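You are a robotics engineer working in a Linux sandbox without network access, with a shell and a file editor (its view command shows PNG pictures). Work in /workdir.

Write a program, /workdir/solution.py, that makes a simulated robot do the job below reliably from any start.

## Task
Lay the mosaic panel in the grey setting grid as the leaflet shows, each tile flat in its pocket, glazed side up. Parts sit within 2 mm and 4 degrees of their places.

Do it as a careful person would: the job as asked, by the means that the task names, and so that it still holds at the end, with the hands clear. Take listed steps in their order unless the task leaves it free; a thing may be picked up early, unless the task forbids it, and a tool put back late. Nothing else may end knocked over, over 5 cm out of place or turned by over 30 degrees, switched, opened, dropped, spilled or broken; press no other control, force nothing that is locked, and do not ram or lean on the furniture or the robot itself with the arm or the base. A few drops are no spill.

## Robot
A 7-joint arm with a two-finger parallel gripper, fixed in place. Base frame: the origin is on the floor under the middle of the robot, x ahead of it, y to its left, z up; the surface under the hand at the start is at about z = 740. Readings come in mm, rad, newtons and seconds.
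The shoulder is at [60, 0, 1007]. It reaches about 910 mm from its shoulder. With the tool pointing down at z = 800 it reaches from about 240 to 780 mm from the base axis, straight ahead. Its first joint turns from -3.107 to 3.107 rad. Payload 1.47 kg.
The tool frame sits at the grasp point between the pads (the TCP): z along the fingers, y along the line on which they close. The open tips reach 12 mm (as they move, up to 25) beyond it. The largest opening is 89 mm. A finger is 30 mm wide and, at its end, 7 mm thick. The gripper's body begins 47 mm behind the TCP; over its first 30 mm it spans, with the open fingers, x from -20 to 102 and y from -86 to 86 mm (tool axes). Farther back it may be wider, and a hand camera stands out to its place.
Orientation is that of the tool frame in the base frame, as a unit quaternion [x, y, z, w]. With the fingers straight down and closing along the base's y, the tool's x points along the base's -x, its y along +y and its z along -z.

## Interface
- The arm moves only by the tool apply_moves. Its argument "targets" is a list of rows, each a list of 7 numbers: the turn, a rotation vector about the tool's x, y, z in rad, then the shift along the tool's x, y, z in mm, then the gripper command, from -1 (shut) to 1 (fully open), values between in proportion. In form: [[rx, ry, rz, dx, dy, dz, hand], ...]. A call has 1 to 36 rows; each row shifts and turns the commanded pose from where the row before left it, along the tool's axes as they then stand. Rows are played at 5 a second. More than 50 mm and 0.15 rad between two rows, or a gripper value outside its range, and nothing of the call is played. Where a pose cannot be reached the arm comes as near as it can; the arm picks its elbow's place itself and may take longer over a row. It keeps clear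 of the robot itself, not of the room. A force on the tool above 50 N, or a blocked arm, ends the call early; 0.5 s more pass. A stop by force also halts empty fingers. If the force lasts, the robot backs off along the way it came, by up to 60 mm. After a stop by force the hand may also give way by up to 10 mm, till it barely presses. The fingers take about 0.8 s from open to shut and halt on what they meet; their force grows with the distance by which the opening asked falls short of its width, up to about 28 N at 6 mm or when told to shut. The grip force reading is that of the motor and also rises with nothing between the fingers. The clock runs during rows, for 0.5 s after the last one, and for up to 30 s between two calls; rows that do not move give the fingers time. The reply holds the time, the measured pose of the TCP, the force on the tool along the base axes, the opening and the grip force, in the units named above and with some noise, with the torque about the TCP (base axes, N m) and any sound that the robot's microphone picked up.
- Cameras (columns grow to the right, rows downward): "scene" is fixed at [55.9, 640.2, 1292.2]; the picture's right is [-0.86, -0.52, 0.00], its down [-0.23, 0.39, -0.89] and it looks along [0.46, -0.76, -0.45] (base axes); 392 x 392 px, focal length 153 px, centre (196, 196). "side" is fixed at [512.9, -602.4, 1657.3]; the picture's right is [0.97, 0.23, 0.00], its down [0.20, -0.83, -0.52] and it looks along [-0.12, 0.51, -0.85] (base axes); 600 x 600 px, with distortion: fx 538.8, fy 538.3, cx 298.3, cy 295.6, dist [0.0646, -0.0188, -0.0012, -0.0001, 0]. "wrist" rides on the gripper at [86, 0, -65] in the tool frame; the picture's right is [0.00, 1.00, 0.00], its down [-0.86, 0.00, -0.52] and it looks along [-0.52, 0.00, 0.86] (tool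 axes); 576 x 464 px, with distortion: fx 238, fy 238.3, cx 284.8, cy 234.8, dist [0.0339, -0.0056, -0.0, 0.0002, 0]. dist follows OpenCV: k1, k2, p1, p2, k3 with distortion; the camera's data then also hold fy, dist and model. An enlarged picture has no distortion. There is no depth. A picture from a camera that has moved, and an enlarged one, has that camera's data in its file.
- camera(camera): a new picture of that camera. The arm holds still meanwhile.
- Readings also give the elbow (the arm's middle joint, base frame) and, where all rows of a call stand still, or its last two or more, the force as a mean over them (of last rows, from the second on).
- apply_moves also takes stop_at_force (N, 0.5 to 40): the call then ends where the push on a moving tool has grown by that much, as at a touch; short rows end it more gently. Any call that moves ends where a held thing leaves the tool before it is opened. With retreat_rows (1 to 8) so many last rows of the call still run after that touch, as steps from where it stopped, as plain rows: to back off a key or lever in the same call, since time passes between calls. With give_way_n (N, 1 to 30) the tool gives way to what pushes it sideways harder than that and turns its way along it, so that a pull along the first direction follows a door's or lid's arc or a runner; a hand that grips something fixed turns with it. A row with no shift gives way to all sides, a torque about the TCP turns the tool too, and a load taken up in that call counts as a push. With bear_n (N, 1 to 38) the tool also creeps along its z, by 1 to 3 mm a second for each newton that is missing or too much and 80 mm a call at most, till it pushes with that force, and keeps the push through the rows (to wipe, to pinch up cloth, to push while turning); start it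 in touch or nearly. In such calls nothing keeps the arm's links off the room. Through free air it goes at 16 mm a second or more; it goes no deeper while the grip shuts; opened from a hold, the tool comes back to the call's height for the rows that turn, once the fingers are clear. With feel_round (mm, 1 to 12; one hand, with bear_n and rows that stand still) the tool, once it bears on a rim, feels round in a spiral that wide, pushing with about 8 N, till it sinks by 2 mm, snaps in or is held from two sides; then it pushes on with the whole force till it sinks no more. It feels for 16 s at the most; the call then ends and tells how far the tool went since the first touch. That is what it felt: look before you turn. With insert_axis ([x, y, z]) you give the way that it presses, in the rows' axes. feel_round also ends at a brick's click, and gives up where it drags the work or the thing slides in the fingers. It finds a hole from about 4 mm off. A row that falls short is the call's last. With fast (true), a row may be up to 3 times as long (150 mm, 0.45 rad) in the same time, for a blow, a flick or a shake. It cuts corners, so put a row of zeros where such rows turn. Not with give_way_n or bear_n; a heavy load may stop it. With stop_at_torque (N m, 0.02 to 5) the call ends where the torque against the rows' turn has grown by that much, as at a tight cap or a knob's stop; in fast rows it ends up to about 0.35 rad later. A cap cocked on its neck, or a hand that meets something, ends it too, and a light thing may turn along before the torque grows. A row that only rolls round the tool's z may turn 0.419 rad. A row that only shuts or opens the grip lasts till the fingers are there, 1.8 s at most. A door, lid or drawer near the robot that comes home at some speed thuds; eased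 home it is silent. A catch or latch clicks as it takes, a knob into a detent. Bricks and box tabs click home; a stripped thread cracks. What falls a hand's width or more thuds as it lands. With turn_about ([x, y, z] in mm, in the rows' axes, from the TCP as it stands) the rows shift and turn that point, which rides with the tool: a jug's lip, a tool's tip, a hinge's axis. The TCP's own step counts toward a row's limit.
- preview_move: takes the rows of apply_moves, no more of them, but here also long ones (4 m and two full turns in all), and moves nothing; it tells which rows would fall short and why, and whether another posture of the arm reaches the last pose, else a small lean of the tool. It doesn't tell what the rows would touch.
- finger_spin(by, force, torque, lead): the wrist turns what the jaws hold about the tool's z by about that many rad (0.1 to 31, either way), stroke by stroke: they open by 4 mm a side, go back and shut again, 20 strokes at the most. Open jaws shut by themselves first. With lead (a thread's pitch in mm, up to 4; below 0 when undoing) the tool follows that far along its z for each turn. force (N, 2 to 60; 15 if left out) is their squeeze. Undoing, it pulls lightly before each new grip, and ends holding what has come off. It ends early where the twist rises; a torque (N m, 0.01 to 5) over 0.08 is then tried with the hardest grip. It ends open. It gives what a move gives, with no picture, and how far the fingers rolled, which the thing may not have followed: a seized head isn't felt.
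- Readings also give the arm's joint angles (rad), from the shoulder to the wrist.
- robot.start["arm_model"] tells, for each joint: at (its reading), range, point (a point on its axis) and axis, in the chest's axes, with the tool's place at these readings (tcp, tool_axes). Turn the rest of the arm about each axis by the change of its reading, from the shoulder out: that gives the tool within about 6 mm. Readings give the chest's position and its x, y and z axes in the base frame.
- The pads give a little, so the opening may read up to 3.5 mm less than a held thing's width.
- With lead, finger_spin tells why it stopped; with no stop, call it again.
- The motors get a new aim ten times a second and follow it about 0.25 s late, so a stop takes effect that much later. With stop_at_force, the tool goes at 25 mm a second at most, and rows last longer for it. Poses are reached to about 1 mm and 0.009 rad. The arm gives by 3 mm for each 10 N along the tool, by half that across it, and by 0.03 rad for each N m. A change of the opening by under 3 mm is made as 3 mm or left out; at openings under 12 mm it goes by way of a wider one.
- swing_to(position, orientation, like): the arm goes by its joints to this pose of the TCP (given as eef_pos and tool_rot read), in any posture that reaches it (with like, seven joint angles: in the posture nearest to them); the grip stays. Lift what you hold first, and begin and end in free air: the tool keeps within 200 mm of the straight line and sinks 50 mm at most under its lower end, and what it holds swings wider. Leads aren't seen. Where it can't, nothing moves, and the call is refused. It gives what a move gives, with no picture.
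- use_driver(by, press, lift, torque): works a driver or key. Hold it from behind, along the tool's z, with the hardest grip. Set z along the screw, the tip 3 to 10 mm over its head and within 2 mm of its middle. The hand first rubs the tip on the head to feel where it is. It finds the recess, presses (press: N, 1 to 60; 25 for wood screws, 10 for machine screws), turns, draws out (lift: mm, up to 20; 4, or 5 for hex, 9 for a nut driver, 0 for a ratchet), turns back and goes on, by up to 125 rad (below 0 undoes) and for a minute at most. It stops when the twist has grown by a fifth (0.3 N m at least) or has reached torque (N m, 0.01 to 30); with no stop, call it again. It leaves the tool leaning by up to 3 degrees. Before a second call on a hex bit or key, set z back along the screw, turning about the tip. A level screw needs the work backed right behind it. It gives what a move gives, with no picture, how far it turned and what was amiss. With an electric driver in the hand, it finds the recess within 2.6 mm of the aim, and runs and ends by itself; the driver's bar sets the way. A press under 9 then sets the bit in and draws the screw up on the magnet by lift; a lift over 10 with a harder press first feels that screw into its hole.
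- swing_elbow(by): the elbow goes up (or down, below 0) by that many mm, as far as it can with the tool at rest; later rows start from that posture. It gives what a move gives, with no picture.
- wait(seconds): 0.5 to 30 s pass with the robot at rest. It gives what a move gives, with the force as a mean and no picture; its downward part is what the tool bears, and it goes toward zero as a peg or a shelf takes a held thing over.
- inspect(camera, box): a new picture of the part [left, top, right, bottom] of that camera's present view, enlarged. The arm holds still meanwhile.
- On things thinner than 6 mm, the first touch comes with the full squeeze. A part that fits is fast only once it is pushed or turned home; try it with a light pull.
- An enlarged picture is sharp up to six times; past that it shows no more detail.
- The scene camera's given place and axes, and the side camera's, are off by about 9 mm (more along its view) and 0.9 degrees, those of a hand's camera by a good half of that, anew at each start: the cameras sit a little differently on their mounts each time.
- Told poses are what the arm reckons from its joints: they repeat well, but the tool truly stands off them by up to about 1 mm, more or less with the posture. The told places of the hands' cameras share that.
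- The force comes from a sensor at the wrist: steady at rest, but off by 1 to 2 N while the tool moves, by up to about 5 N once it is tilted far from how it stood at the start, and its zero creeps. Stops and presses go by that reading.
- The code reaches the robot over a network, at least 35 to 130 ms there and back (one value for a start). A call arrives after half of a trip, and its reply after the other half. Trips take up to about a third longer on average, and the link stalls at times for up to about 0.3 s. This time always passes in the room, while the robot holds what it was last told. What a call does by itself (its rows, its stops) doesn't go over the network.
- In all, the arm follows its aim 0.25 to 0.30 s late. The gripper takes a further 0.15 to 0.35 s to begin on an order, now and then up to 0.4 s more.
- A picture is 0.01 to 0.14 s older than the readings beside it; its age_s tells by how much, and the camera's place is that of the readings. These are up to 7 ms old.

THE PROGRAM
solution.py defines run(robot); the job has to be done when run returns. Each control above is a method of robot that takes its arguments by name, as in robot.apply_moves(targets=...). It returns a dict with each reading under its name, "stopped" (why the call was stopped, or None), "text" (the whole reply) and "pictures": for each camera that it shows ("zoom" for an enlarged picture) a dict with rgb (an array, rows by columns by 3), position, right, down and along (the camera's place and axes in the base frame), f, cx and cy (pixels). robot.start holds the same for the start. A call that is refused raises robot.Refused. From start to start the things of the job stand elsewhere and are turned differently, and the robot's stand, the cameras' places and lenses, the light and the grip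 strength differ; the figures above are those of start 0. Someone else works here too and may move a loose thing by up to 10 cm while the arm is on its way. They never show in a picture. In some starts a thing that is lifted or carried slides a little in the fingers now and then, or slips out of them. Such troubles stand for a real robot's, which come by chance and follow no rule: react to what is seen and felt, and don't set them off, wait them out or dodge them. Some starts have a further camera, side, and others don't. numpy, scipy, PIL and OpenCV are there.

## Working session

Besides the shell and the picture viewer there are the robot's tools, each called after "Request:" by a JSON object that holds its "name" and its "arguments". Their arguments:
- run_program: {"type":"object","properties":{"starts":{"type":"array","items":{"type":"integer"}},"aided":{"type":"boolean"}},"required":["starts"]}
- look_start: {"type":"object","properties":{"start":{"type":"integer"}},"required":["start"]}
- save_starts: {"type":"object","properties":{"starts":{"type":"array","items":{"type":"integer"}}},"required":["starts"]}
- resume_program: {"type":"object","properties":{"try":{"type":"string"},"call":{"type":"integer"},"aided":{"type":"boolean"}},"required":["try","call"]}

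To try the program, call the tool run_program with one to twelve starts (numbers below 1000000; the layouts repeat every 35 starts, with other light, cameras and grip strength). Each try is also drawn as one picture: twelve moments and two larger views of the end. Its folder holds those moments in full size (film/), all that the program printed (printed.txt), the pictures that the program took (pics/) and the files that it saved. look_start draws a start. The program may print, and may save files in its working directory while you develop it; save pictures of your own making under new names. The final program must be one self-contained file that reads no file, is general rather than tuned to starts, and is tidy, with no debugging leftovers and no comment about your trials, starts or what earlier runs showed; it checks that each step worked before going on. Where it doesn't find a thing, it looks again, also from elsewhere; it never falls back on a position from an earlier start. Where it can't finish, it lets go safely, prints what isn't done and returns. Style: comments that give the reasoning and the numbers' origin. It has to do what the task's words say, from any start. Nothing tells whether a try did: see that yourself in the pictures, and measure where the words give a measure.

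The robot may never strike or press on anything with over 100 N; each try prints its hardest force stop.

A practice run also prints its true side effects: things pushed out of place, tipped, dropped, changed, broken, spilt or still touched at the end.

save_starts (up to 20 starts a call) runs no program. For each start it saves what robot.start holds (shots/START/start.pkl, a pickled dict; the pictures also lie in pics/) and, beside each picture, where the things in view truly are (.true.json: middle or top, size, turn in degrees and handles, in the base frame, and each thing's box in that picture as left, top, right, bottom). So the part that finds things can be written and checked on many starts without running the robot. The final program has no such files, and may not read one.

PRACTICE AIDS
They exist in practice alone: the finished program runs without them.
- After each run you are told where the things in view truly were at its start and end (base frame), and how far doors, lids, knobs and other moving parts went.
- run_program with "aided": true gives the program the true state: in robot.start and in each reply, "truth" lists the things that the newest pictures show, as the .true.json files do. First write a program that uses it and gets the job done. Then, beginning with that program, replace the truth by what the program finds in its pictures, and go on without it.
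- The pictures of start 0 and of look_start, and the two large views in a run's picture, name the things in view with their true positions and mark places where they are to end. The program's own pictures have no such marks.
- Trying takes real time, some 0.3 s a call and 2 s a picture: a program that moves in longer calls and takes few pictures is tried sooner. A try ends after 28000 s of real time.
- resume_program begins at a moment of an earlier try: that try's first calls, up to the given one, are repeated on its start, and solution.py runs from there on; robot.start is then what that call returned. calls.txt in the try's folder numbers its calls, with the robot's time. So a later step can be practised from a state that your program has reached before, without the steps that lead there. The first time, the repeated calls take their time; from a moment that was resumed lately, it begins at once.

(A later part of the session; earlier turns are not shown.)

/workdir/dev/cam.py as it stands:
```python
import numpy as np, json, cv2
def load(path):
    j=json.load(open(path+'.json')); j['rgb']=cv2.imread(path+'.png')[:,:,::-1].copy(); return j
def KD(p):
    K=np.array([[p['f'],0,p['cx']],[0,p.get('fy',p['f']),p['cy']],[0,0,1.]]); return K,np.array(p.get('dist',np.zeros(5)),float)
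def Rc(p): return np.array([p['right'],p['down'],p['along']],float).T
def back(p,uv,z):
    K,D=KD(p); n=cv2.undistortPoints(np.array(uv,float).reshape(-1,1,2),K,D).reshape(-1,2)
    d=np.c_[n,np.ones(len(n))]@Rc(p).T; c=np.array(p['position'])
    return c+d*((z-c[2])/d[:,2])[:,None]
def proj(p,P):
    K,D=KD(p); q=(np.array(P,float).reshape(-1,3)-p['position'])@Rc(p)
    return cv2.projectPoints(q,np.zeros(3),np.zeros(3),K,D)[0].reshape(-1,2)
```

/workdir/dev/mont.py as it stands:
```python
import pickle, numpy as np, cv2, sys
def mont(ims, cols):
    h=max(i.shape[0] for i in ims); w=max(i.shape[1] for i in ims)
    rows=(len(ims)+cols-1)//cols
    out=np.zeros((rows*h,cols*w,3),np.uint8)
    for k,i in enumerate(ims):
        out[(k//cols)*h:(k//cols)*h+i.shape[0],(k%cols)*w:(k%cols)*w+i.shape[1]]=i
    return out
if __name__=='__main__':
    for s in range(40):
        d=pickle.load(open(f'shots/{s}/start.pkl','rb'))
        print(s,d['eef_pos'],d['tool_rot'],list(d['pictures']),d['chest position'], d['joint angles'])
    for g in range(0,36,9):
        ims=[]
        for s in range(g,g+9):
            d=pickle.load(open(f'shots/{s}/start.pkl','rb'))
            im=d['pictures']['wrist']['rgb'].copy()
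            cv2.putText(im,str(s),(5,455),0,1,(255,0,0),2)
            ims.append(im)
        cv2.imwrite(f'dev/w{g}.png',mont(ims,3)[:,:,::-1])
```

```bash
cd /workdir; for s in 47 48 50 52 53 54 71 62 74 51; do echo == $s; grep -n "passed its limit" runs/013_start$s/log.txt | cut -c1-150 | head -14; done; grep -m1 "passed its limit" runs/013_start50/log.txt; ls runs/013_start50 | grep -v ov_; grep -c VEER runs/013_start*/log.txt; sed -n 90,96p runs/013_start50/calls.txt | cut -c1-600
```

```text
== 47
347: 324.8 #233   . at P(415.7 176.3 788.5 y-0.006 l-0.004) err [0.53 -0.40 -2.20] w 0.80 F [-0.70 -1.10 1.90] elb 1293 q7 0.44 NOT-ARRIVED STOP stopp
== 48
== 50
123: 121.0 #92   . at P(479.7 -126.6 791.1 y1.613 l0.000) err [-0.10 0.70 0.20] w 0.00 F [0.10 0.30 -0.10] elb 1283 q7 -1.85 NOT-ARRIVED STOP stopped 
== 52
126: 119.9 #95   . at P(482.1 -28.5 791.2 y-1.548 l0.003) err [4.06 0.22 0.20] w 0.00 F [-0.10 0.30 -0.20] elb 1287 q7 1.49 NOT-ARRIVED STOP stopped i
462: 457.3 #317   . at P(407.7 24.6 792.4 y0.038 l-0.006) err [-5.54 1.07 0.40] w 0.00 F [-0.80 0.10 1.90] elb 1302 q7 0.02 NOT-ARRIVED STOP stopped i
466: 462.8 #320   . at P(412.4 29.4 791.9 y0.020 l-0.004) err [-0.84 5.87 0.30] w 0.00 F [0.00 0.10 -0.20] elb 1301 q7 0.07 NOT-ARRIVED STOP stopped i
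== 53
== 54
== 71
524: 457.0 #357   . at P(465.0 212.8 792.1 y2.358 l-0.006) err [4.16 0.49 0.10] w 0.00 F [-0.40 0.10 0.50] elb 1276 q7 -1.73 NOT-ARRIVED STOP stopped 
528: 464.8 #360   . at P(463.3 217.4 791.6 y2.242 l-0.007) err [2.46 5.09 -0.20] w 0.00 F [-0.80 -0.90 0.70] elb 1275 q7 -1.60 NOT-ARRIVED STOP stoppe
532: 469.8 #363   . at P(460.4 212.4 791.7 y2.420 l-0.007) err [-0.44 0.09 -0.20] w 0.00 F [-0.60 0.10 -0.20] elb 1277 q7 -1.78 NOT-ARRIVED STOP stopp
536: 477.6 #366   . at P(463.6 216.9 791.7 y2.268 l-0.003) err [2.76 4.59 -0.30] w 0.00 F [-0.50 -0.40 0.60] elb 1275 q7 -1.63 NOT-ARRIVED STOP stoppe
572: 506.8 #385    . at P(461.3 212.5 791.7 y2.418 l-0.009) err [0.46 0.19 -0.30] w 0.00 F [-0.50 0.00 0.10] elb 1277 q7 -1.77 NOT-ARRIVED STOP stoppe
576: 513.2 #388    . at P(468.6 214.6 791.8 y2.371 l-0.013) err [7.76 2.29 0.10] w 0.00 F [-0.40 0.20 0.50] elb 1274 q7 -1.72 NOT-ARRIVED STOP stopped
580: 518.8 #391    . at P(464.0 216.2 791.5 y2.390 l-0.008) err [3.16 3.89 -0.20] w 0.00 F [-0.10 -0.30 -0.20] elb 1275 q7 -1.73 NOT-ARRIVED STOP stop
802: 735.6 #543   . at P(509.2 181.9 791.8 y0.832 l-0.009) err [2.55 -2.58 0.10] w 0.00 F [-0.70 -0.20 0.30] elb 1262 q7 -0.24 NOT-ARRIVED STOP stoppe
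810: 751.9 #549   . at P(507.2 177.8 792.2 y0.790 l0.003) err [0.55 -6.68 0.50] w 0.00 F [-0.10 -0.60 0.70] elb 1266 q7 -0.22 NOT-ARRIVED STOP stopped
991: 937.1 #674   . at P(426.4 209.2 792.1 y-0.775 l-0.002) err [2.33 -3.32 0.10] w 0.00 F [-1.00 -0.10 0.90] elb 1286 q7 1.19 NOT-ARRIVED STOP stoppe
999: 951.5 #680   . at P(426.6 211.7 792.2 y-0.702 l0.001) err [2.53 -0.82 0.70] w 0.00 F [-0.20 0.00 -0.70] elb 1287 q7 1.14 NOT-ARRIVED STOP stopped
1003: 957.8 #683   . at P(426.2 216.6 791.2 y-0.722 l0.000) err [2.13 4.08 -0.40] w 0.00 F [-0.20 -0.40 0.10] elb 1286 q7 1.17 NOT-ARRIVED STOP stoppe
== 62
== 74
== 51
 121.0 #92   . at P(479.7 -126.6 791.1 y1.613 l0.000) err [-0.10 0.70 0.20] w 0.00 F [0.10 0.30 -0.10] elb 1283 q7 -1.85 NOT-ARRIVED STOP stopped in row 6: the force on the tool passed its limit at 50 N (the readings are from after the stop); the commanded pose is now the measured one
calls.txt
film
film.png
log.txt
pics
printed.txt
solution.py
runs/013_start47/log.txt:12
runs/013_start48/log.txt:11
runs/013_start49/log.txt:0
runs/013_start50/log.txt:13
runs/013_start51/log.txt:8
runs/013_start52/log.txt:11
runs/013_start53/log.txt:10
runs/013_start54/log.txt:7
runs/013_start55/log.txt:0
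runs/013_start62/log.txt:2
runs/013_start71/log.txt:12
runs/013_start74/log.txt:6
90 116.6 s apply_moves
91 119.3 s apply_moves
92 121.0 s apply_moves
93 121.8 s apply_moves
94 124.6 s apply_moves
95 131.4 s apply_moves
96 132.4 s apply_moves
```

```bash
cd /workdir; cut -c1-260 runs/013_start49/log.txt | tail -32; echo; cut -c1-260 runs/013_start55/log.txt | tail -22
```

```text
   6.6 #5 . at P(471.0 -107.1 1060.5 y-0.006 l0.403) err [-0.95 0.50 0.50] w 88.70 F [-0.20 0.30 0.20] elb 1290 q7 -0.29  
   6.6 #6 picture V2
   6.6 #6 board Board(700 -97 y-1.702)
   9.8 #8 . at P(451.5 -107.3 851.6 y-0.000 l-0.008) err [-0.45 0.30 -0.40] w 88.70 F [0.10 0.00 0.30] elb 1301 q7 -0.26  
   9.8 #9 picture V3
  13.3 #11 . at P(451.6 -107.7 851.7 y1.574 l-0.001) err [-0.35 -0.10 -0.30] w 88.70 F [-0.10 -0.10 0.30] elb 1302 q7 -1.83  
  13.3 #12 picture V4
  14.7 #14 . at P(431.2 -107.5 801.7 y1.571 l-0.003) err [-0.75 0.10 -0.30] w 88.70 F [-0.40 -0.20 0.30] elb 1298 q7 -1.86  
  14.7 #15 picture V5
  20.6 #17 . at P(502.3 -107.5 802.0 y-1.576 l-0.004) err [0.35 0.10 0.00] w 88.70 F [-0.30 0.00 0.20] elb 1280 q7 1.22  
  20.6 #18 picture V6
  22.1 #20 . at P(451.5 -107.4 851.7 y-1.565 l0.000) err [-0.45 0.20 -0.30] w 88.70 F [0.10 0.30 0.20] elb 1301 q7 1.31  
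  22.1 #21 picture V7
  22.1 #21 calibrate ([4.35 -6.63 -5.14 -7.79 2.19 0.02], B(477.63 -113.56 752.00 y-1.5729))
  26.0 #23 . at P(478.3 -87.8 829.9 y0.000 l-0.002) err [0.61 -0.24 -0.10] w 0.00 F [-0.10 0.20 0.00] elb 1295 q7 -0.24  
  27.7 #24  . at P(477.0 -87.5 787.9 y-0.002 l-0.002) err [-0.69 0.06 -0.50] w 0.00 F [0.10 0.20 0.10] elb 1285 q7 -0.29  
  30.1 #25  . at P(477.5 -87.5 780.7 y-0.002 l0.000) err [-0.19 0.06 11.30] w 0.00 F [-0.20 0.10 0.50] elb 1283 q7 -0.30 NOT-ARRIVED STOP stopped in row 9: the force on the tool changed by as much as was asked; the commanded pose now lies on the row's line, as
  30.1 #25 < touch P(477.7 -87.6 776.4 y-0.002 l0.000) = 4.30
  31.1 #26 . at P(477.2 -88.3 830.4 y-0.002 l0.002) err [-0.30 -0.80 0.40] w 0.00 F [0.00 0.10 0.10] elb 1295 q7 -0.24  
  32.2 #28 . at P(478.1 -87.6 830.1 y-0.002 l0.000) err [0.41 -0.04 0.10] w 0.00 F [-0.10 0.10 0.10] elb 1295 q7 -0.24  
  33.9 #29  . at P(477.5 -87.6 787.9 y-0.002 l-0.002) err [-0.19 -0.04 -0.50] w 0.00 F [0.00 -0.10 0.20] elb 1285 q7 -0.29  
  36.2 #30  . at P(477.8 -87.8 780.9 y-0.002 l0.000) err [0.11 -0.24 11.50] w 0.00 F [-0.30 0.20 0.80] elb 1283 q7 -0.30 NOT-ARRIVED STOP stopped in row 8: the force on the tool changed by as much as was asked; the commanded pose now lies on the row's line, as
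  36.2 #30 < touch P(477.7 -87.6 776.4 y-0.002 l0.000) = 4.50
  37.2 #31 . at P(478.1 -87.9 829.3 y-0.002 l-0.000) err [0.30 -0.10 -0.70] w 0.00 F [-0.40 0.20 -0.10] elb 1295 q7 -0.25  
  38.2 #33 . at P(477.6 -87.1 829.7 y-0.002 l-0.002) err [-0.09 0.46 -0.30] w 0.00 F [-0.20 0.00 0.20] elb 1295 q7 -0.24  
  39.9 #34  . at P(477.4 -87.4 788.7 y-0.002 l0.000) err [-0.29 0.16 0.30] w 0.00 F [-0.10 0.00 0.20] elb 1285 q7 -0.28  
  42.3 #35  . at P(477.3 -88.0 780.9 y-0.002 l0.000) err [-0.39 -0.44 11.50] w 0.00 F [-0.30 0.00 0.90] elb 1283 q7 -0.29 NOT-ARRIVED STOP stopped in row 9: the force on the tool changed by as much as was asked; the commanded pose now lies on the row's line, a
  42.3 #35 < touch P(477.7 -87.6 776.4 y-0.002 l0.000) = 4.50
  43.5 #36 . at P(477.1 -87.6 829.8 y-0.002 l0.002) err [-0.20 0.40 -0.20] w 0.00 F [0.00 0.00 0.40] elb 1295 q7 -0.24  
  44.6 #37 . at P(477.4 -87.3 899.9 y-0.002 l0.002) err [0.30 0.30 -0.10] w 0.00 F [-0.10 0.20 0.20] elb 1302 q7 -0.18  
  46.5 #38 . at P(477.6 -87.3 900.0 y-0.002 l0.000) err [0.35 0.15 0.05] w 88.30 F [-0.10 0.20 0.30] elb 1302 q7 -0.18  
  46.5 #38 END real 76 s

  19.4 #18 picture V6
  20.7 #20 . at P(456.0 -44.3 852.0 y-1.558 l0.003) err [-0.22 -0.33 0.00] w 88.70 F [0.10 -0.10 0.10] elb 1302 q7 1.47  
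  20.7 #21 picture V7
  20.7 #21 calibrate ([-6.31 -7.33 -13.15 -10.90 -0.73 9.72], B(477.89 -37.30 752.00 y-1.5705))
  24.1 #23 . at P(478.3 -10.7 830.6 y0.000 l-0.002) err [0.42 0.60 0.60] w 0.00 F [-0.10 -0.30 0.00] elb 1297 q7 -0.03  
  25.7 #24  . at P(478.3 -10.8 788.4 y-0.004 l-0.006) err [0.42 0.50 0.00] w 0.00 F [0.60 -0.40 -0.10] elb 1287 q7 -0.08  
  27.9 #25  . at P(478.0 -11.3 780.8 y-0.004 l-0.006) err [0.12 -0.00 11.40] w 0.00 F [0.40 -0.30 0.40] elb 1285 q7 -0.09 NOT-ARRIVED STOP stopped in row 8: the force on the tool changed by as much as was asked; the commanded pose now lies on the row's line, a
  27.9 #25 < touch P(477.9 -11.3 776.4 y0.000 l0.000) = 4.40
  28.9 #26 . at P(477.4 -11.5 831.0 y-0.002 l0.006) err [-0.60 -0.20 1.00] w 0.00 F [0.50 -0.60 -0.20] elb 1297 q7 -0.04  
  29.7 #28 . at P(478.3 -11.2 829.4 y0.006 l0.004) err [0.42 0.10 -0.60] w 0.00 F [0.40 -0.40 -0.20] elb 1297 q7 -0.05  
  31.3 #29  . at P(477.3 -11.8 788.1 y-0.004 l0.000) err [-0.58 -0.50 -0.30] w 0.00 F [0.10 -0.60 0.10] elb 1288 q7 -0.08  
  33.5 #30  . at P(478.0 -11.6 780.8 y-0.002 l0.000) err [0.12 -0.30 11.40] w 0.00 F [0.10 -0.40 0.40] elb 1286 q7 -0.09 NOT-ARRIVED STOP stopped in row 8: the force on the tool changed by as much as was asked; the commanded pose now lies on the row's line, as
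  33.5 #30 < touch P(477.9 -11.3 776.4 y0.000 l0.000) = 4.40
  34.5 #31 . at P(477.3 -10.9 829.7 y-0.002 l0.002) err [-0.70 0.70 -0.30] w 0.00 F [0.30 -0.50 -0.10] elb 1297 q7 -0.04  
  35.4 #33 . at P(477.4 -10.9 829.6 y0.008 l0.002) err [-0.48 0.40 -0.40] w 0.00 F [0.00 -0.70 0.20] elb 1297 q7 -0.05  
  37.0 #34  . at P(477.5 -11.0 788.4 y-0.002 l-0.004) err [-0.38 0.30 0.00] w 0.00 F [-0.20 -0.10 0.30] elb 1288 q7 -0.08  
  39.3 #35  . at P(477.8 -11.3 780.9 y-0.002 l-0.002) err [-0.08 -0.00 11.50] w 0.00 F [-0.10 0.00 0.50] elb 1286 q7 -0.09 NOT-ARRIVED STOP stopped in row 9: the force on the tool changed by as much as was asked; the commanded pose now lies on the row's line, 
  39.3 #35 < touch P(477.9 -11.3 776.4 y0.000 l0.000) = 4.50
  40.3 #36 . at P(477.1 -11.4 830.3 y-0.002 l0.000) err [-0.70 -0.10 0.30] w 0.00 F [0.50 -0.20 0.50] elb 1297 q7 -0.04  
  41.3 #37 . at P(477.2 -11.5 899.5 y-0.002 l0.000) err [0.10 -0.10 -0.50] w 0.00 F [0.30 -0.90 0.40] elb 1303 q7 -0.01  
  43.1 #38 . at P(477.5 -11.4 899.8 y-0.002 l-0.002) err [0.35 0.05 0.05] w 88.30 F [0.00 -0.40 0.30] elb 1303 q7 -0.01  
  43.1 #38 END real 71 s
```

```bash
cd /workdir; ls runs/013_start49/pics | head -30; cat dev/m3.py; python3 dev/m3.py 3 1.0 013_start49:2r,3r,4r 013_start55:2r,3r,4r
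```

```text
000_scene.json
000_scene.png
000_side.json
000_side.png
000_wrist.json
000_wrist.png
003_wrist.json
003_wrist.png
007_wrist.json
007_wrist.png
010_zoom.json
010_zoom.png
014_zoom.json
014_zoom.png
017_zoom.json
017_zoom.png
021_zoom.json
021_zoom.png
024_zoom.json
024_zoom.png
import sys; sys.path.insert(0,'dev')
from mont import *
import glob
# usage: m3.py cols scale run:n,n run:n,n
cols=int(sys.argv[1]); k=float(sys.argv[2]); ims=[]
for a in sys.argv[3:]:
    d,sel=a.split(':')
    for n in sel.split(','):
        raw=n.endswith('r'); n=int(n.rstrip('r'))
        if raw:
            fs=[f for f in sorted(glob.glob('runs/'+d+'/pics/*.png'),key=lambda f:int(f.split('/')[-1].split('_')[0])) if not f.split('/')[-1].startswith('000')]
            im=cv2.imread(fs[n-1]); cv2.putText(im,'%s V%d'%(d,n),(4,16),0,.5,(255,0,255),1); ims.append(im)
        else: ims+=[cv2.imread(f) for f in sorted(glob.glob('runs/'+d+'/ov_%03d_*.jpg'%n))]
m=mont(ims,cols)
if k!=1: m=cv2.resize(m,None,fx=k,fy=k,interpolation=cv2.INTER_AREA)
cv2.imwrite('dev/a.png',m)
```

View /workdir/dev/a.png

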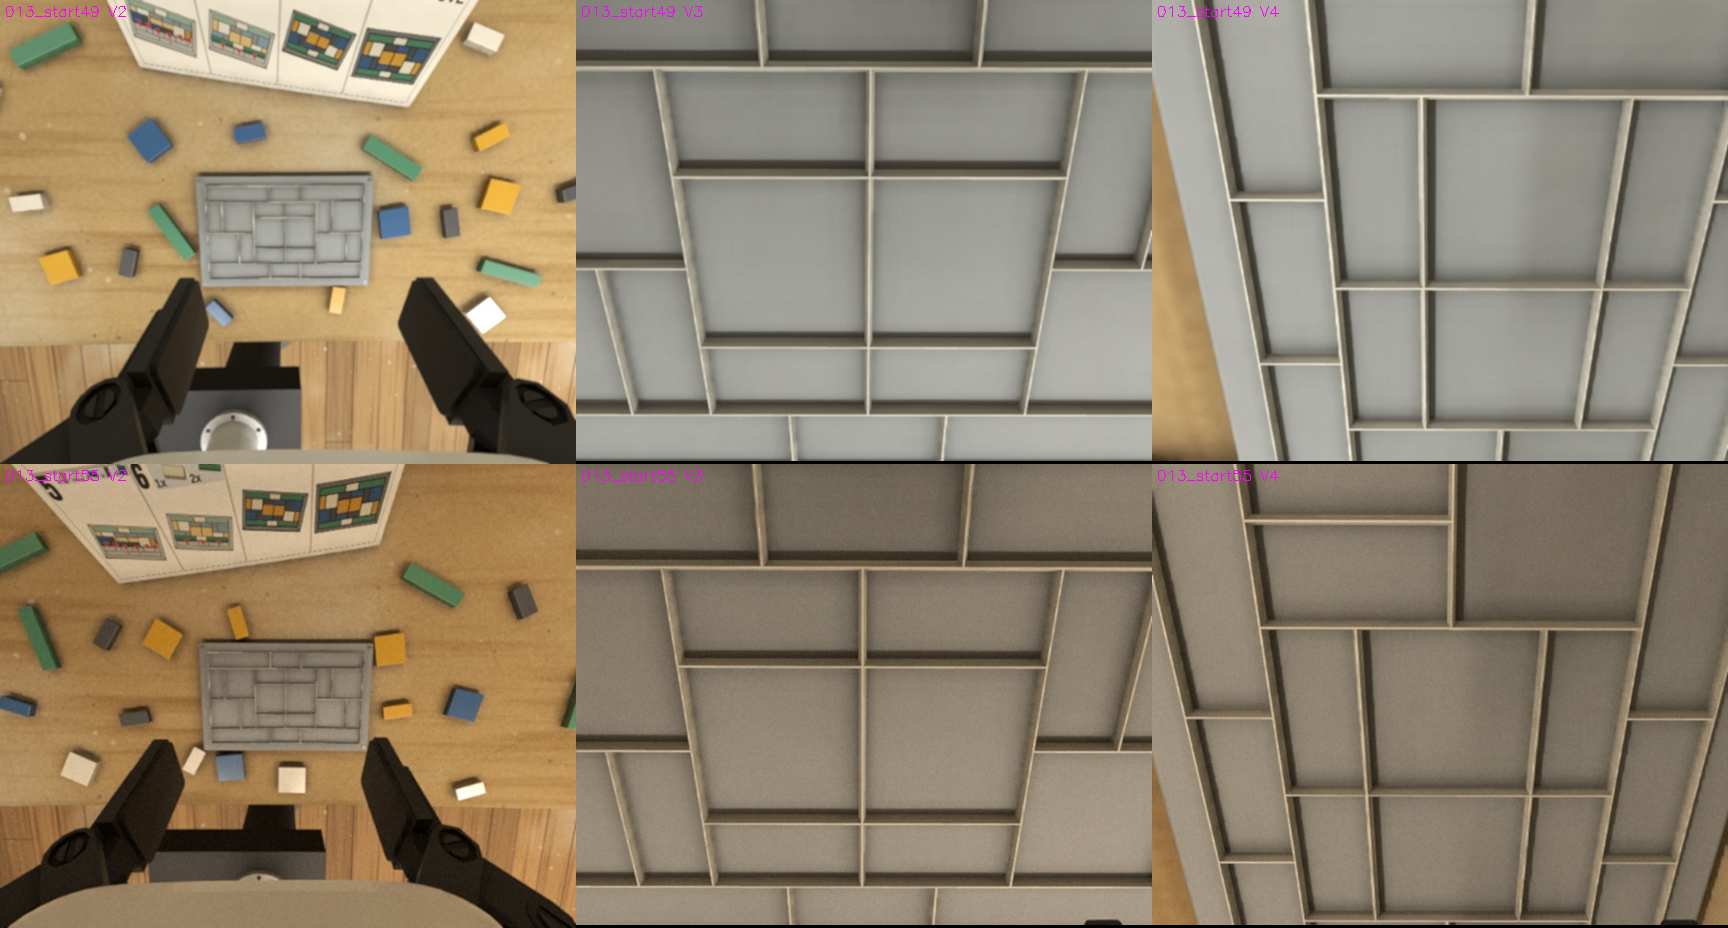

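Request:
{"name": "save_starts", "arguments": {"starts": [49,55]}}

```text
shots/49: start.pkl, pics/000_scene.true.json, pics/000_wrist.true.json, pics/000_side.true.json
shots/55: start.pkl, pics/000_scene.true.json, pics/000_wrist.true.json, pics/000_side.true.json
```

```bash
cd /workdir; for s in 49 55; do ls shots/$s shots/$s/pics; python3 - <<E
import json,glob
for f in glob.glob('shots/$s/pics/*wrist*.true.json'):
    d=json.load(open(f))
    t=d if isinstance(d,list) else d.get('things',d)
    for x in t:
        if 'tile' not in str(x.get('name','')): print(x)
E
done; grep -h calibrate runs/01[123]*/log.txt | cut -c1-150
```

```text
shots/49:
pics
start.pkl

shots/49/pics:
000_scene.json
000_scene.png
000_scene.true.json
000_side.json
000_side.png
000_side.true.json
000_wrist.json
000_wrist.png
000_wrist.true.json
{'name': 'green border strip', 'centre': [392.0, -486.0, 746.0], 'size': [101.0, 23.0, 12.0], 'yaw': 74.0, 'tilt': 0, 'foot_top_z': [740.0, 752.0], 'box': [-13, 97, 27, 126]}
{'name': 'green border strip', 'centre': [466.0, 91.0, 746.0], 'size': [101.0, 23.0, 12.0], 'yaw': -147.0, 'tilt': 0, 'foot_top_z': [740.0, 752.0], 'box': [402, 127, 444, 198]}
shots/55:
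pics
start.pkl

shots/55/pics:
000_scene.json
000_scene.png
000_scene.true.json
000_side.json
000_side.png
000_side.true.json
000_wrist.json
000_wrist.png
000_wrist.true.json
{'name': 'green border strip', 'centre': [648.0, -285.0, 746.0], 'size': [101.0, 23.0, 12.0], 'yaw': -117.0, 'tilt': 0, 'foot_top_z': [740.0, 752.0], 'box': [118, 246, 181, 278]}
{'name': 'green border strip', 'centre': [689.0, 374.0, 746.0], 'size': [101.0, 23.0, 12.0], 'yaw': -66.0, 'tilt': 0, 'foot_top_z': [740.0, 752.0], 'box': [472, 263, 539, 291]}
  20.4 #21 calibrate ([4.56 2.63 11.99 -0.66 -1.80 -2.53], B(464.92 -1.14 752.00 y-1.5766))
  24.8 #25 calibrate ([-3.44 3.69 7.35 3.10 5.93 0.38], B(415.34 -99.85 752.00 y-1.5713))
  22.6 #21 calibrate ([-2.26 3.33 -1.75 3.55 2.13 0.93], B(463.22 -100.77 752.00 y-1.5755))
  20.1 #21 calibrate ([-2.52 2.41 -2.84 6.61 1.14 1.97], B(434.17 293.86 752.00 y-0.7871))
  21.6 #21 calibrate ([2.46 -1.97 -3.75 4.18 -0.10 -8.51], B(414.62 0.42 752.00 y-1.5682))
  20.9 #21 calibrate ([-1.33 -1.61 -4.03 5.03 -0.49 9.05], B(414.97 -99.22 752.00 y-1.5804))
  23.7 #23 calibrate ([-0.80 4.03 -6.24 -6.39 8.06 5.24], B(464.29 -0.47 752.00 y-1.5723))
  23.2 #23 calibrate ([-0.91 2.53 6.56 -4.57 0.43 5.22], B(470.42 258.91 752.00 y-0.7815))
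  20.5 #21 calibrate ([-0.33 4.67 -10.74 -7.64 -0.50 5.06], B(399.40 328.74 752.00 y-0.7854))
  21.7 #21 calibrate ([-2.12 -0.86 3.09 -3.95 5.51 -15.15], B(414.70 0.16 752.00 y-1.5665))
  22.2 #21 calibrate ([-1.65 -3.41 -4.67 0.66 3.11 0.85], B(435.07 293.43 752.00 y-0.7873))
  21.0 #21 calibrate ([6.67 -0.55 13.27 1.67 -10.16 5.00], B(465.73 -51.03 752.00 y-1.5733))
  20.8 #21 calibrate ([-1.21 7.20 -2.17 2.11 12.48 6.24], B(465.49 0.43 752.00 y-1.5693))
  24.0 #23 calibrate ([-0.28 2.30 0.38 -5.37 4.35 -3.80], B(415.25 -0.07 752.00 y-1.5670))
  20.7 #21 calibrate ([-1.19 -3.39 0.55 -9.78 -1.99 -4.25], B(465.62 -100.37 752.00 y-1.5701))
  26.1 #22 calibrate ([1.01 -2.96 6.65 4.79 5.43 -12.33], B(398.92 399.49 752.00 y-0.7835))
  21.7 #21 calibrate ([0.16 1.14 -5.35 5.77 0.17 -5.96], B(515.16 -49.93 752.00 y-1.5721))
  21.8 #21 calibrate ([-4.39 2.73 -7.72 2.37 13.79 -1.31], B(415.24 -100.33 752.00 y-1.5684))
  22.2 #21 calibrate ([-1.99 6.87 -1.96 3.64 0.15 -5.93], B(415.16 150.70 752.00 y-1.5714))
  20.9 #21 calibrate ([-3.68 -0.17 -0.20 4.44 3.94 -3.81], B(414.82 150.07 752.00 y-1.5645))
  22.1 #21 calibrate ([4.35 -6.63 -5.14 -7.79 2.19 0.02], B(477.63 -113.56 752.00 y-1.5729))
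  20.9 #21 calibrate ([-3.48 -2.22 4.18 -3.73 4.17 -1.88], B(414.45 -49.59 752.00 y-1.5663))
  22.3 #21 calibrate ([-0.03 2.11 7.20 2.24 4.58 -0.52], B(565.92 -50.35 752.00 y-1.5717))
  21.3 #21 calibrate ([-2.42 -2.05 7.15 1.66 -1.22 0.46], B(413.34 49.53 752.00 y-1.5746))
  24.7 #23 calibrate ([-1.55 -0.58 -17.84 -1.33 2.16 4.21], B(398.78 329.50 752.00 y-0.7865))
  21.9 #21 calibrate ([4.36 -0.41 -0.16 -2.17 7.52 7.69], B(565.94 49.87 752.00 y-1.5700))
  20.7 #21 calibrate ([-6.31 -7.33 -13.15 -10.90 -0.73 9.72], B(477.89 -37.30 752.00 y-1.5705))
  25.5 #23 calibrate ([7.63 1.83 -10.00 -0.75 -4.10 -3.47], B(435.23 293.09 752.00 y-0.7827))
  20.3 #21 calibrate ([-0.48 0.35 2.40 1.01 -8.51 7.72], B(470.29 258.22 752.00 y-0.7909))
  22.1 #23 calibrate ([-5.23 -2.75 -0.09 4.92 0.93 6.51], B(435.92 293.43 752.00 y-0.7884))
```

```bash
cd /workdir; for s in 49 55; do python3 - <<E
import json,glob
for f in glob.glob('shots/$s/pics/*side*.true.json'):
    d=json.load(open(f))
    t=d if isinstance(d,list) else d.get('things',d)
    for x in t:
        if not any(k in str(x.get('name','')) for k in ('tile','strip')): print(x)
E
done; cat dev/replay.py; python3 dev/m3.py 3 0.8 013_start49:1r,5r,6r 013_start49:7r 013_start55:1r,5r
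```

```text
from lib import *
from cam import load
from mont import mont
import re,glob
np.set_printoptions(precision=2,suppress=True,linewidth=170)
class Rec: pass
def parse(d):
    fs=[f for f in sorted(glob.glob(d+'/pics/*.png'),key=lambda f:int(f.split('/')[-1].split('_')[0])) if not f.split('/')[-1].startswith('000')]
    out={}; pose=None; held=None; mount=np.zeros(6); grid=None; pocket=None; board=None
    for l in open(d+'/log.txt'):
        m=re.search(r'\. at P\((\S+) (\S+) (\S+) y(\S+) l(\S+)\).* w (\S+)',l)
        if m: v=list(map(float,m.groups())); pose=Pose(np.array(v[:3]),v[3],v[4]); w=v[5]
        m=re.search(r'calibrate \(\[(.*)\], B\((\S+) (\S+) (\S+) y([-.\d]+)\)',l)
        if m: mount=np.array(list(map(float,m.group(1).split())))*[1,1,1,1e-3,1e-3,1e-3]; grid=grid_at(*map(float,m.groups()[1:]))
        m=re.search(r'Board\((\S+) (\S+) y([-.\d]+)\)',l)
        if m: board=Board([float(m.group(1)),float(m.group(2))],float(m.group(3)))
        m=re.search(r'> lay (.*)',l)
        if m: pocket=[p for p in POCKETS if str(p)==m.group(1).strip()][0]
        m=re.search(r'> place .* T\((\S+) (\d+)x(\d+) (\S+) (\S+) (\S+) ',l)
        if m: held=Tile(m.group(1),(float(m.group(2)),float(m.group(3))),list(map(float,m.groups()[3:])),HAND_DOWN)
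        if '< place' in l: held=None
        m=re.search(r'picture V(\d+)',l)
        if m:
            r=Rec(); r.n=int(m.group(1)); r.pose=pose; r.width=w; r.held=held; r.mount=mount; r.grid=grid; r.pocket=pocket; r.board=board
            if r.n<=len(fs): r.file=fs[r.n-1]; out[r.n]=r
    return out
def view_of(r):
    a=Arm.__new__(Arm); a.p=r.pose.p; a.R=r.pose.axes; a.width=r.width
    pic=load(r.file[:-4]); v=View(pic,r.mount,a.fingers()); v.rgb=pic['rgb']; return v
def draw(im,v,t,col=(255,0,0),all=False):
    c=np.clip(v.project(t.corners()),-3000,3000)
    for i,j in ((1,3),(3,7),(7,5),(5,1))+(((0,2),(2,6),(6,4),(4,0),(0,1),(2,3),(4,5),(6,7)) if all else ()): cv2.line(im,tuple((c[i]*16).astype(int)),tuple((c[j]*16).astype(int)),col,1,cv2.LINE_AA,4)
def label(im,s): cv2.putText(im,s,(4,16),0,.5,(255,0,255),1)
def show(ims,cols,k=1):
    m=mont(ims,cols); cv2.imwrite('dev/a.png',cv2.resize(m,None,fx=k,fy=k,interpolation=cv2.INTER_AREA)[:,:,::-1])
```

View /workdir/dev/a.png

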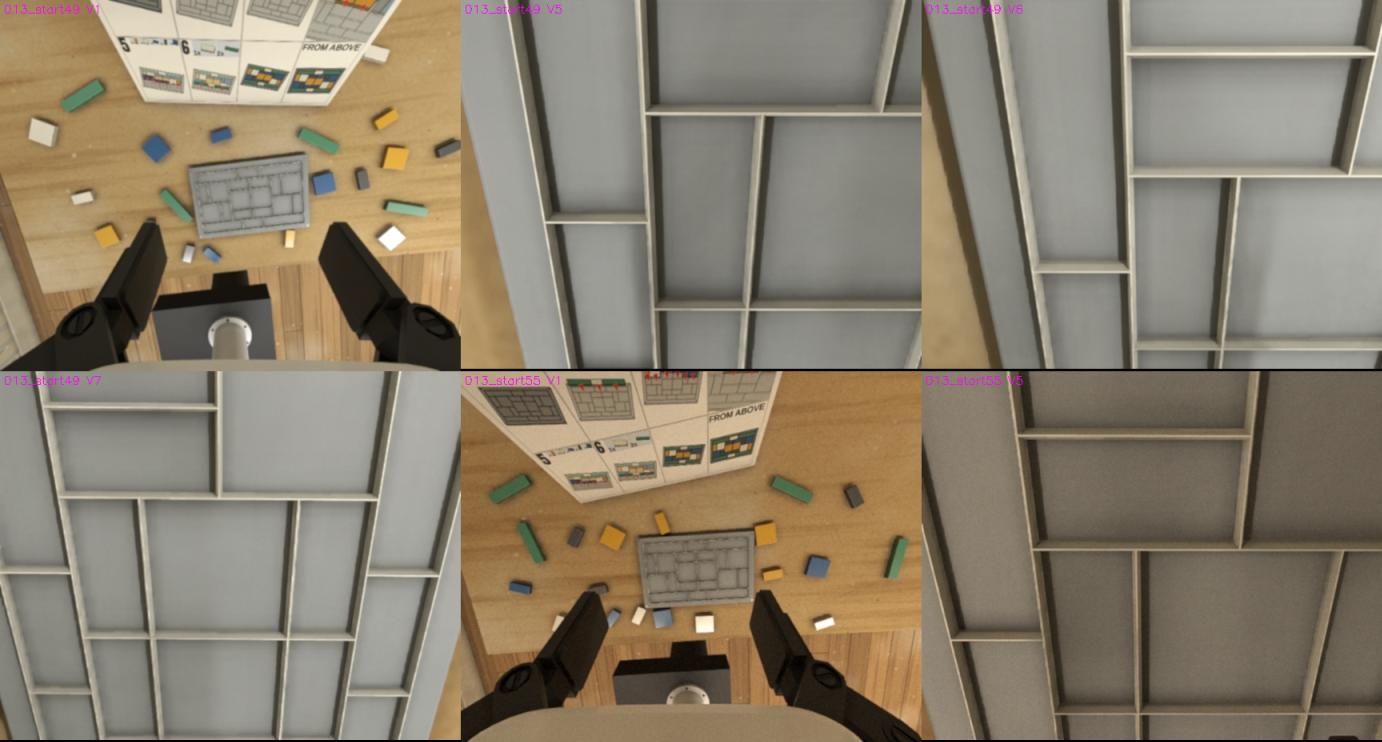

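```bash
cd /workdir; cat runs/013_start71/printed.txt | head; sed -n 508,585p runs/013_start71/log.txt | cut -c1-190
```

```text
All 20 tiles lie flat in their pockets.
 441.0 #346  VEER [2.95 -1.89 0.04]
 441.0 #346  > place the grey 49 x 23 tile at column 6, row 5 T(grey 49x23 -0.3 -0.0 22.0 y0.000 t0.000)
 444.1 #348   . at P(460.6 207.8 806.2 y2.399 l-0.000) err [-0.72 -1.33 0.20] w 23.10 F [-0.10 -0.20 -0.90] elb 1282 q7 -1.80  
 445.5 #349   . at P(461.6 208.5 790.1 y2.396 l-0.000) err [0.28 -0.63 -0.06] w 23.10 F [-0.30 -0.20 -1.00] elb 1277 q7 -1.78  
 445.5 #350   picture V44
 445.5 #350   fit (V44) T(grey 49x23 462.2 207.9 768.2 y2.396 t0.005) share 1.00 d [-0.49 0.08 0.10] r [-0.01 0.05 0.00]
 445.5 #350   refit 13 [-0.02 0.03 0.07] yaw -1.1
 446.8 #351   . at P(460.7 209.2 790.2 y2.396 l-0.000) err [-0.26 -0.29 -0.04] w 23.10 F [-0.20 -0.20 -1.00] elb 1277 q7 -1.77  
 448.2 #352   . at P(461.0 209.3 790.4 y2.396 l-0.002) err [0.17 -0.05 0.18] w 23.90 F [0.50 0.20 -0.70] elb 1277 q7 -1.77  
 449.5 #353   . at P(460.8 209.3 790.2 y2.396 l-0.006) err [-0.12 -0.02 -0.11] w 28.10 F [-0.40 -0.30 -0.90] elb 1277 q7 -1.76  
 450.3 #354   . at P(460.4 209.2 802.0 y2.394 l-0.005) err [-0.40 -0.10 -0.24] w 28.10 F [0.10 -0.20 -0.80] elb 1281 q7 -1.78  
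 450.3 #354  < place = True
 450.3 #354  > seat the grey 49 x 23 tile at column 6, row 5
 451.6 #355    . at P(461.2 212.1 800.4 y2.349 l0.004) err [0.36 -0.21 0.00] w 0.00 F [-0.30 -0.20 -0.50] elb 1279 q7 -1.75  
 453.9 #356    . at P(461.1 212.1 792.0 y2.349 l0.004) err [0.26 -0.21 10.60] w 0.00 F [-0.30 -0.30 -0.20] elb 1277 q7 -1.74 NOT-ARRIVED STOP stopped in row 9: the force on the tool changed 
 453.9 #356   < touch P(460.8 212.3 788.4 y2.351 l0.000) = 3.60
 457.0 #357   . at P(465.0 212.8 792.1 y2.358 l-0.006) err [4.16 0.49 0.10] w 0.00 F [-0.40 0.10 0.50] elb 1276 q7 -1.73 NOT-ARRIVED STOP stopped in row 13: the force on the tool passed its 
 457.8 #358    . at P(461.3 212.0 800.6 y2.353 l0.001) err [0.46 -0.31 0.20] w 0.00 F [-0.10 -0.40 -0.60] elb 1280 q7 -1.74  
 460.3 #359    . at P(460.8 212.6 791.8 y2.356 l0.002) err [-0.04 0.29 10.40] w 0.00 F [-0.20 -0.10 -0.20] elb 1277 q7 -1.73 NOT-ARRIVED STOP stopped in row 10: the force on the tool changed
 460.3 #359   < touch P(460.8 212.3 788.4 y2.351 l0.000) = 3.40
 464.8 #360   . at P(463.3 217.4 791.6 y2.242 l-0.007) err [2.46 5.09 -0.20] w 0.00 F [-0.80 -0.90 0.70] elb 1275 q7 -1.60 NOT-ARRIVED STOP stopped in row 20: the force on the tool passed it
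 465.7 #361    . at P(461.4 212.2 800.4 y2.353 l-0.002) err [0.56 -0.11 0.00] w 0.00 F [-0.30 -0.20 -0.70] elb 1280 q7 -1.74  
 468.3 #362    . at P(461.4 212.3 791.9 y2.351 l-0.002) err [0.56 -0.01 10.50] w 0.00 F [-0.30 -0.20 -0.10] elb 1277 q7 -1.73 NOT-ARRIVED STOP stopped in row 10: the force on the tool change
 468.3 #362   < touch P(460.8 212.3 788.4 y2.351 l0.000) = 3.50
 469.8 #363   . at P(460.4 212.4 791.7 y2.420 l-0.007) err [-0.44 0.09 -0.20] w 0.00 F [-0.60 0.10 -0.20] elb 1277 q7 -1.78 NOT-ARRIVED STOP stopped in row 6: the force on the tool passed it
 470.6 #364    . at P(460.6 212.6 800.3 y2.351 l0.001) err [-0.24 0.29 -0.10] w 0.00 F [0.10 -0.30 -0.70] elb 1280 q7 -1.74  
 473.0 #365    . at P(461.2 212.3 792.0 y2.353 l0.000) err [0.36 -0.01 10.60] w 0.00 F [-0.20 -0.30 -0.30] elb 1277 q7 -1.72 NOT-ARRIVED STOP stopped in row 9: the force on the tool changed 
 473.0 #365   < touch P(460.8 212.3 788.4 y2.351 l0.000) = 3.60
 477.6 #366   . at P(463.6 216.9 791.7 y2.268 l-0.003) err [2.76 4.59 -0.30] w 0.00 F [-0.50 -0.40 0.60] elb 1275 q7 -1.63 NOT-ARRIVED STOP stopped in row 21: the force on the tool passed it
 478.5 #367    . at P(461.6 212.4 800.5 y2.353 l-0.002) err [0.76 0.09 0.10] w 0.00 F [-0.40 -0.40 -0.40] elb 1280 q7 -1.74  
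 480.9 #368    . at P(461.4 212.3 791.6 y2.351 l-0.001) err [0.56 -0.01 10.20] w 0.00 F [-0.20 -0.10 -0.30] elb 1277 q7 -1.72 NOT-ARRIVED STOP stopped in row 9: the force on the tool changed
 480.9 #368   < touch P(460.8 212.3 788.4 y2.351 l0.000) = 3.20
 481.6 #369   . at P(460.6 212.6 830.6 y2.351 l0.001) err [-0.80 0.30 0.60] w 0.00 F [0.30 -0.50 -0.50] elb 1288 q7 -1.78  
 481.6 #369  < seat = False
 481.6 #369  > recover the grey 49 x 23 tile at column 6, row 5
 482.4 #370   . at P(460.9 212.6 830.4 y2.351 l0.000) err [0.30 0.00 -0.20] w 0.00 F [-0.20 -0.30 -0.50] elb 1287 q7 -1.78  
 483.8 #372   . at P(486.0 155.3 901.0 y1.989 l0.302) err [-0.12 0.30 1.00] w 88.90 F [-0.20 -0.20 -0.40] elb 1296 q7 -1.95  
 483.8 #373   picture V45
 483.8 #373   tiles V45 1 ()
 483.8 #373   fit (V45) T(grey 49x23 465.0 209.8 760.0 y2.372 t0.084) share 0.99 d [-4.06 -1.66 -2.52] r [1.40 -8.30 1.67]
 483.8 #373   fit (V45) T(grey 49x23 470.2 209.7 757.3 y0.361 t0.044) share 0.17 d [0.50 3.21 -5.16] r [-1.01 4.32 9.92]
 483.8 #373   fit (V45) T(grey 49x23 461.8 221.4 760.2 y1.369 t0.045) share 0.25 d [2.35 -5.35 -2.27] r [4.40 -0.83 5.98]
 483.8 #373   fit (V45) T(grey 49x23 445.2 212.3 750.1 y0.715 t0.123) share 0.68 d [0.43 -1.84 -12.38] r [12.09 2.14 -7.19]
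 483.8 #373   fit (V45) T(grey 49x23 449.1 210.8 758.9 y0.816 t0.098) share 0.64 d [1.54 5.55 -3.56] r [-5.55 -8.05 11.50]
 483.8 #373   fit (V45) T(grey 49x23 462.9 195.0 752.9 y0.752 t0.077) share 0.60 d [0.46 1.09 -9.64] r [2.71 -7.25 5.44]
 483.8 #373   fit (V45) T(grey 49x23 480.5 212.7 758.5 y0.761 t0.075) share 0.51 d [2.37 4.71 -3.97] r [-4.02 6.30 15.11]
 483.8 #373   fit (V45) T(grey 49x23 304.1 127.7 762.6 y2.796 t0.083) share 0.39 d [2.71 0.55 0.14] r [-1.43 -8.23 -8.43]
 483.8 #373   STRAY V45 T(grey 49x23 465.0 209.8 760.0 y2.372 t0.084)
 483.8 #373   > push_home the grey 49 x 23 tile at column 6, row 5 T(grey 49x23 465.0 209.8 760.0 y2.372 t0.084)
 486.2 #375    . at P(465.0 209.9 830.0 y2.375 l-0.000) err [-0.00 0.06 -0.00] w 0.00 F [-0.30 -0.50 -0.70] elb 1286 q7 -1.80  
 487.4 #376     . at P(464.4 210.1 802.0 y2.373 l-0.000) err [-0.60 0.26 -0.38] w 0.00 F [-0.10 -0.10 -0.40] elb 1280 q7 -1.77  
 489.8 #377     . at P(464.8 209.5 792.1 y2.373 l-0.001) err [-0.20 -0.34 8.72] w 0.00 F [-0.10 -0.70 -0.40] elb 1276 q7 -1.75 NOT-ARRIVED STOP stopped in row 10: the force on the tool chang
 489.8 #377    < touch P(465.0 209.8 790.4 y2.372 l0.000) = 1.72
 491.4 #378    . at P(462.4 211.9 791.8 y2.353 l-0.004) err [1.56 -0.41 -0.30] w 0.00 F [0.30 -1.20 3.00] elb 1276 q7 -1.72  
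 492.3 #379    . at P(462.0 212.0 828.6 y2.356 l-0.002) err [-0.40 0.10 -1.40] w 0.00 F [-0.40 -0.40 -0.50] elb 1286 q7 -1.77  
 492.3 #379   < push_home = None
 492.3 #379   > seat the grey 49 x 23 tile at column 6, row 5
 493.5 #380     . at P(461.2 212.9 798.7 y2.347 l0.004) err [0.36 0.59 -1.70] w 0.00 F [-0.20 -0.10 -0.50] elb 1279 q7 -1.73  
 495.9 #381     . at P(461.2 212.5 791.8 y2.347 l0.004) err [0.36 0.19 10.40] w 0.00 F [0.10 -0.20 -0.30] elb 1277 q7 -1.72 NOT-ARRIVED STOP stopped in row 9: the force on the tool changed b
 495.9 #381    < touch P(460.8 212.3 788.4 y2.351 l0.000) = 3.40
 502.4 #382    . at P(459.6 214.0 791.4 y2.356 l-0.003) err [-1.24 1.69 -0.40] w 0.00 F [-3.10 1.00 7.10] elb 1277 q7 -1.72  
 503.2 #383     . at P(460.4 211.7 797.1 y2.354 l0.000) err [-0.44 -0.61 -3.30] w 0.00 F [-0.20 -0.10 -0.70] elb 1279 q7 -1.73  
 505.1 #384     . at P(461.1 211.9 792.0 y2.353 l0.000) err [0.26 -0.41 10.60] w 0.00 F [-0.40 -0.30 -0.10] elb 1277 q7 -1.72 NOT-ARRIVED STOP stopped in row 7: the force on the tool changed
 505.1 #384    < touch P(460.8 212.3 788.4 y2.351 l0.000) = 3.60
 506.8 #385    . at P(461.3 212.5 791.7 y2.418 l-0.009) err [0.46 0.19 -0.30] w 0.00 F [-0.50 0.00 0.10] elb 1277 q7 -1.77 NOT-ARRIVED STOP stopped in row 6: the force on the tool passed its
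 507.5 #386     . at P(459.9 212.1 800.3 y2.351 l0.005) err [-0.94 -0.21 -0.10] w 0.00 F [-0.10 -0.50 -0.90] elb 1280 q7 -1.74  
 510.0 #387     . at P(460.5 212.3 791.7 y2.353 l0.004) err [-0.34 -0.01 10.30] w 0.00 F [-0.30 -0.30 -0.20] elb 1277 q7 -1.73 NOT-ARRIVED STOP stopped in row 10: the force on the tool chang
 510.0 #387    < touch P(460.8 212.3 788.4 y2.351 l0.000) = 3.30
 513.2 #388    . at P(468.6 214.6 791.8 y2.371 l-0.013) err [7.76 2.29 0.10] w 0.00 F [-0.40 0.20 0.50] elb 1274 q7 -1.72 NOT-ARRIVED STOP stopped in row 14: the force on the tool passed its
 514.1 #389     . at P(460.6 212.3 800.1 y2.356 l0.003) err [-0.24 -0.01 -0.30] w 0.00 F [-0.30 -0.30 -0.70] elb 1279 q7 -1.74  
 516.6 #390     . at P(460.9 212.2 791.7 y2.356 l0.004) err [0.06 -0.11 10.30] w 0.00 F [-0.70 -0.20 0.10] elb 1277 q7 -1.73 NOT-ARRIVED STOP stopped in row 10: the force on the tool changed
 516.6 #390    < touch P(460.8 212.3 788.4 y2.351 l0.000) = 3.30
 518.8 #391    . at P(464.0 216.2 791.5 y2.390 l-0.008) err [3.16 3.89 -0.20] w 0.00 F [-0.10 -0.30 -0.20] elb 1275 q7 -1.73 NOT-ARRIVED STOP stopped in row 9: the force on the tool passed i
 519.8 #392     . at P(460.8 212.5 799.6 y2.347 l0.002) err [-0.04 0.19 -0.80] w 0.00 F [-0.10 -0.40 -0.70] elb 1279 q7 -1.73  
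 522.1 #393     . at P(461.2 212.9 791.7 y2.349 l0.003) err [0.36 0.59 10.30] w 0.00 F [-0.50 -0.60 0.10] elb 1276 q7 -1.72 NOT-ARRIVED STOP stopped in row 9: the force on the tool changed b
 522.1 #393    < touch P(460.8 212.3 788.4 y2.351 l0.000) = 3.30
 522.9 #394    . at P(460.3 212.7 829.4 y2.349 l0.000) err [-0.90 -0.20 -0.60] w 0.00 F [-0.20 -0.30 -0.70] elb 1288 q7 -1.77  
 522.9 #394   < seat = False
```

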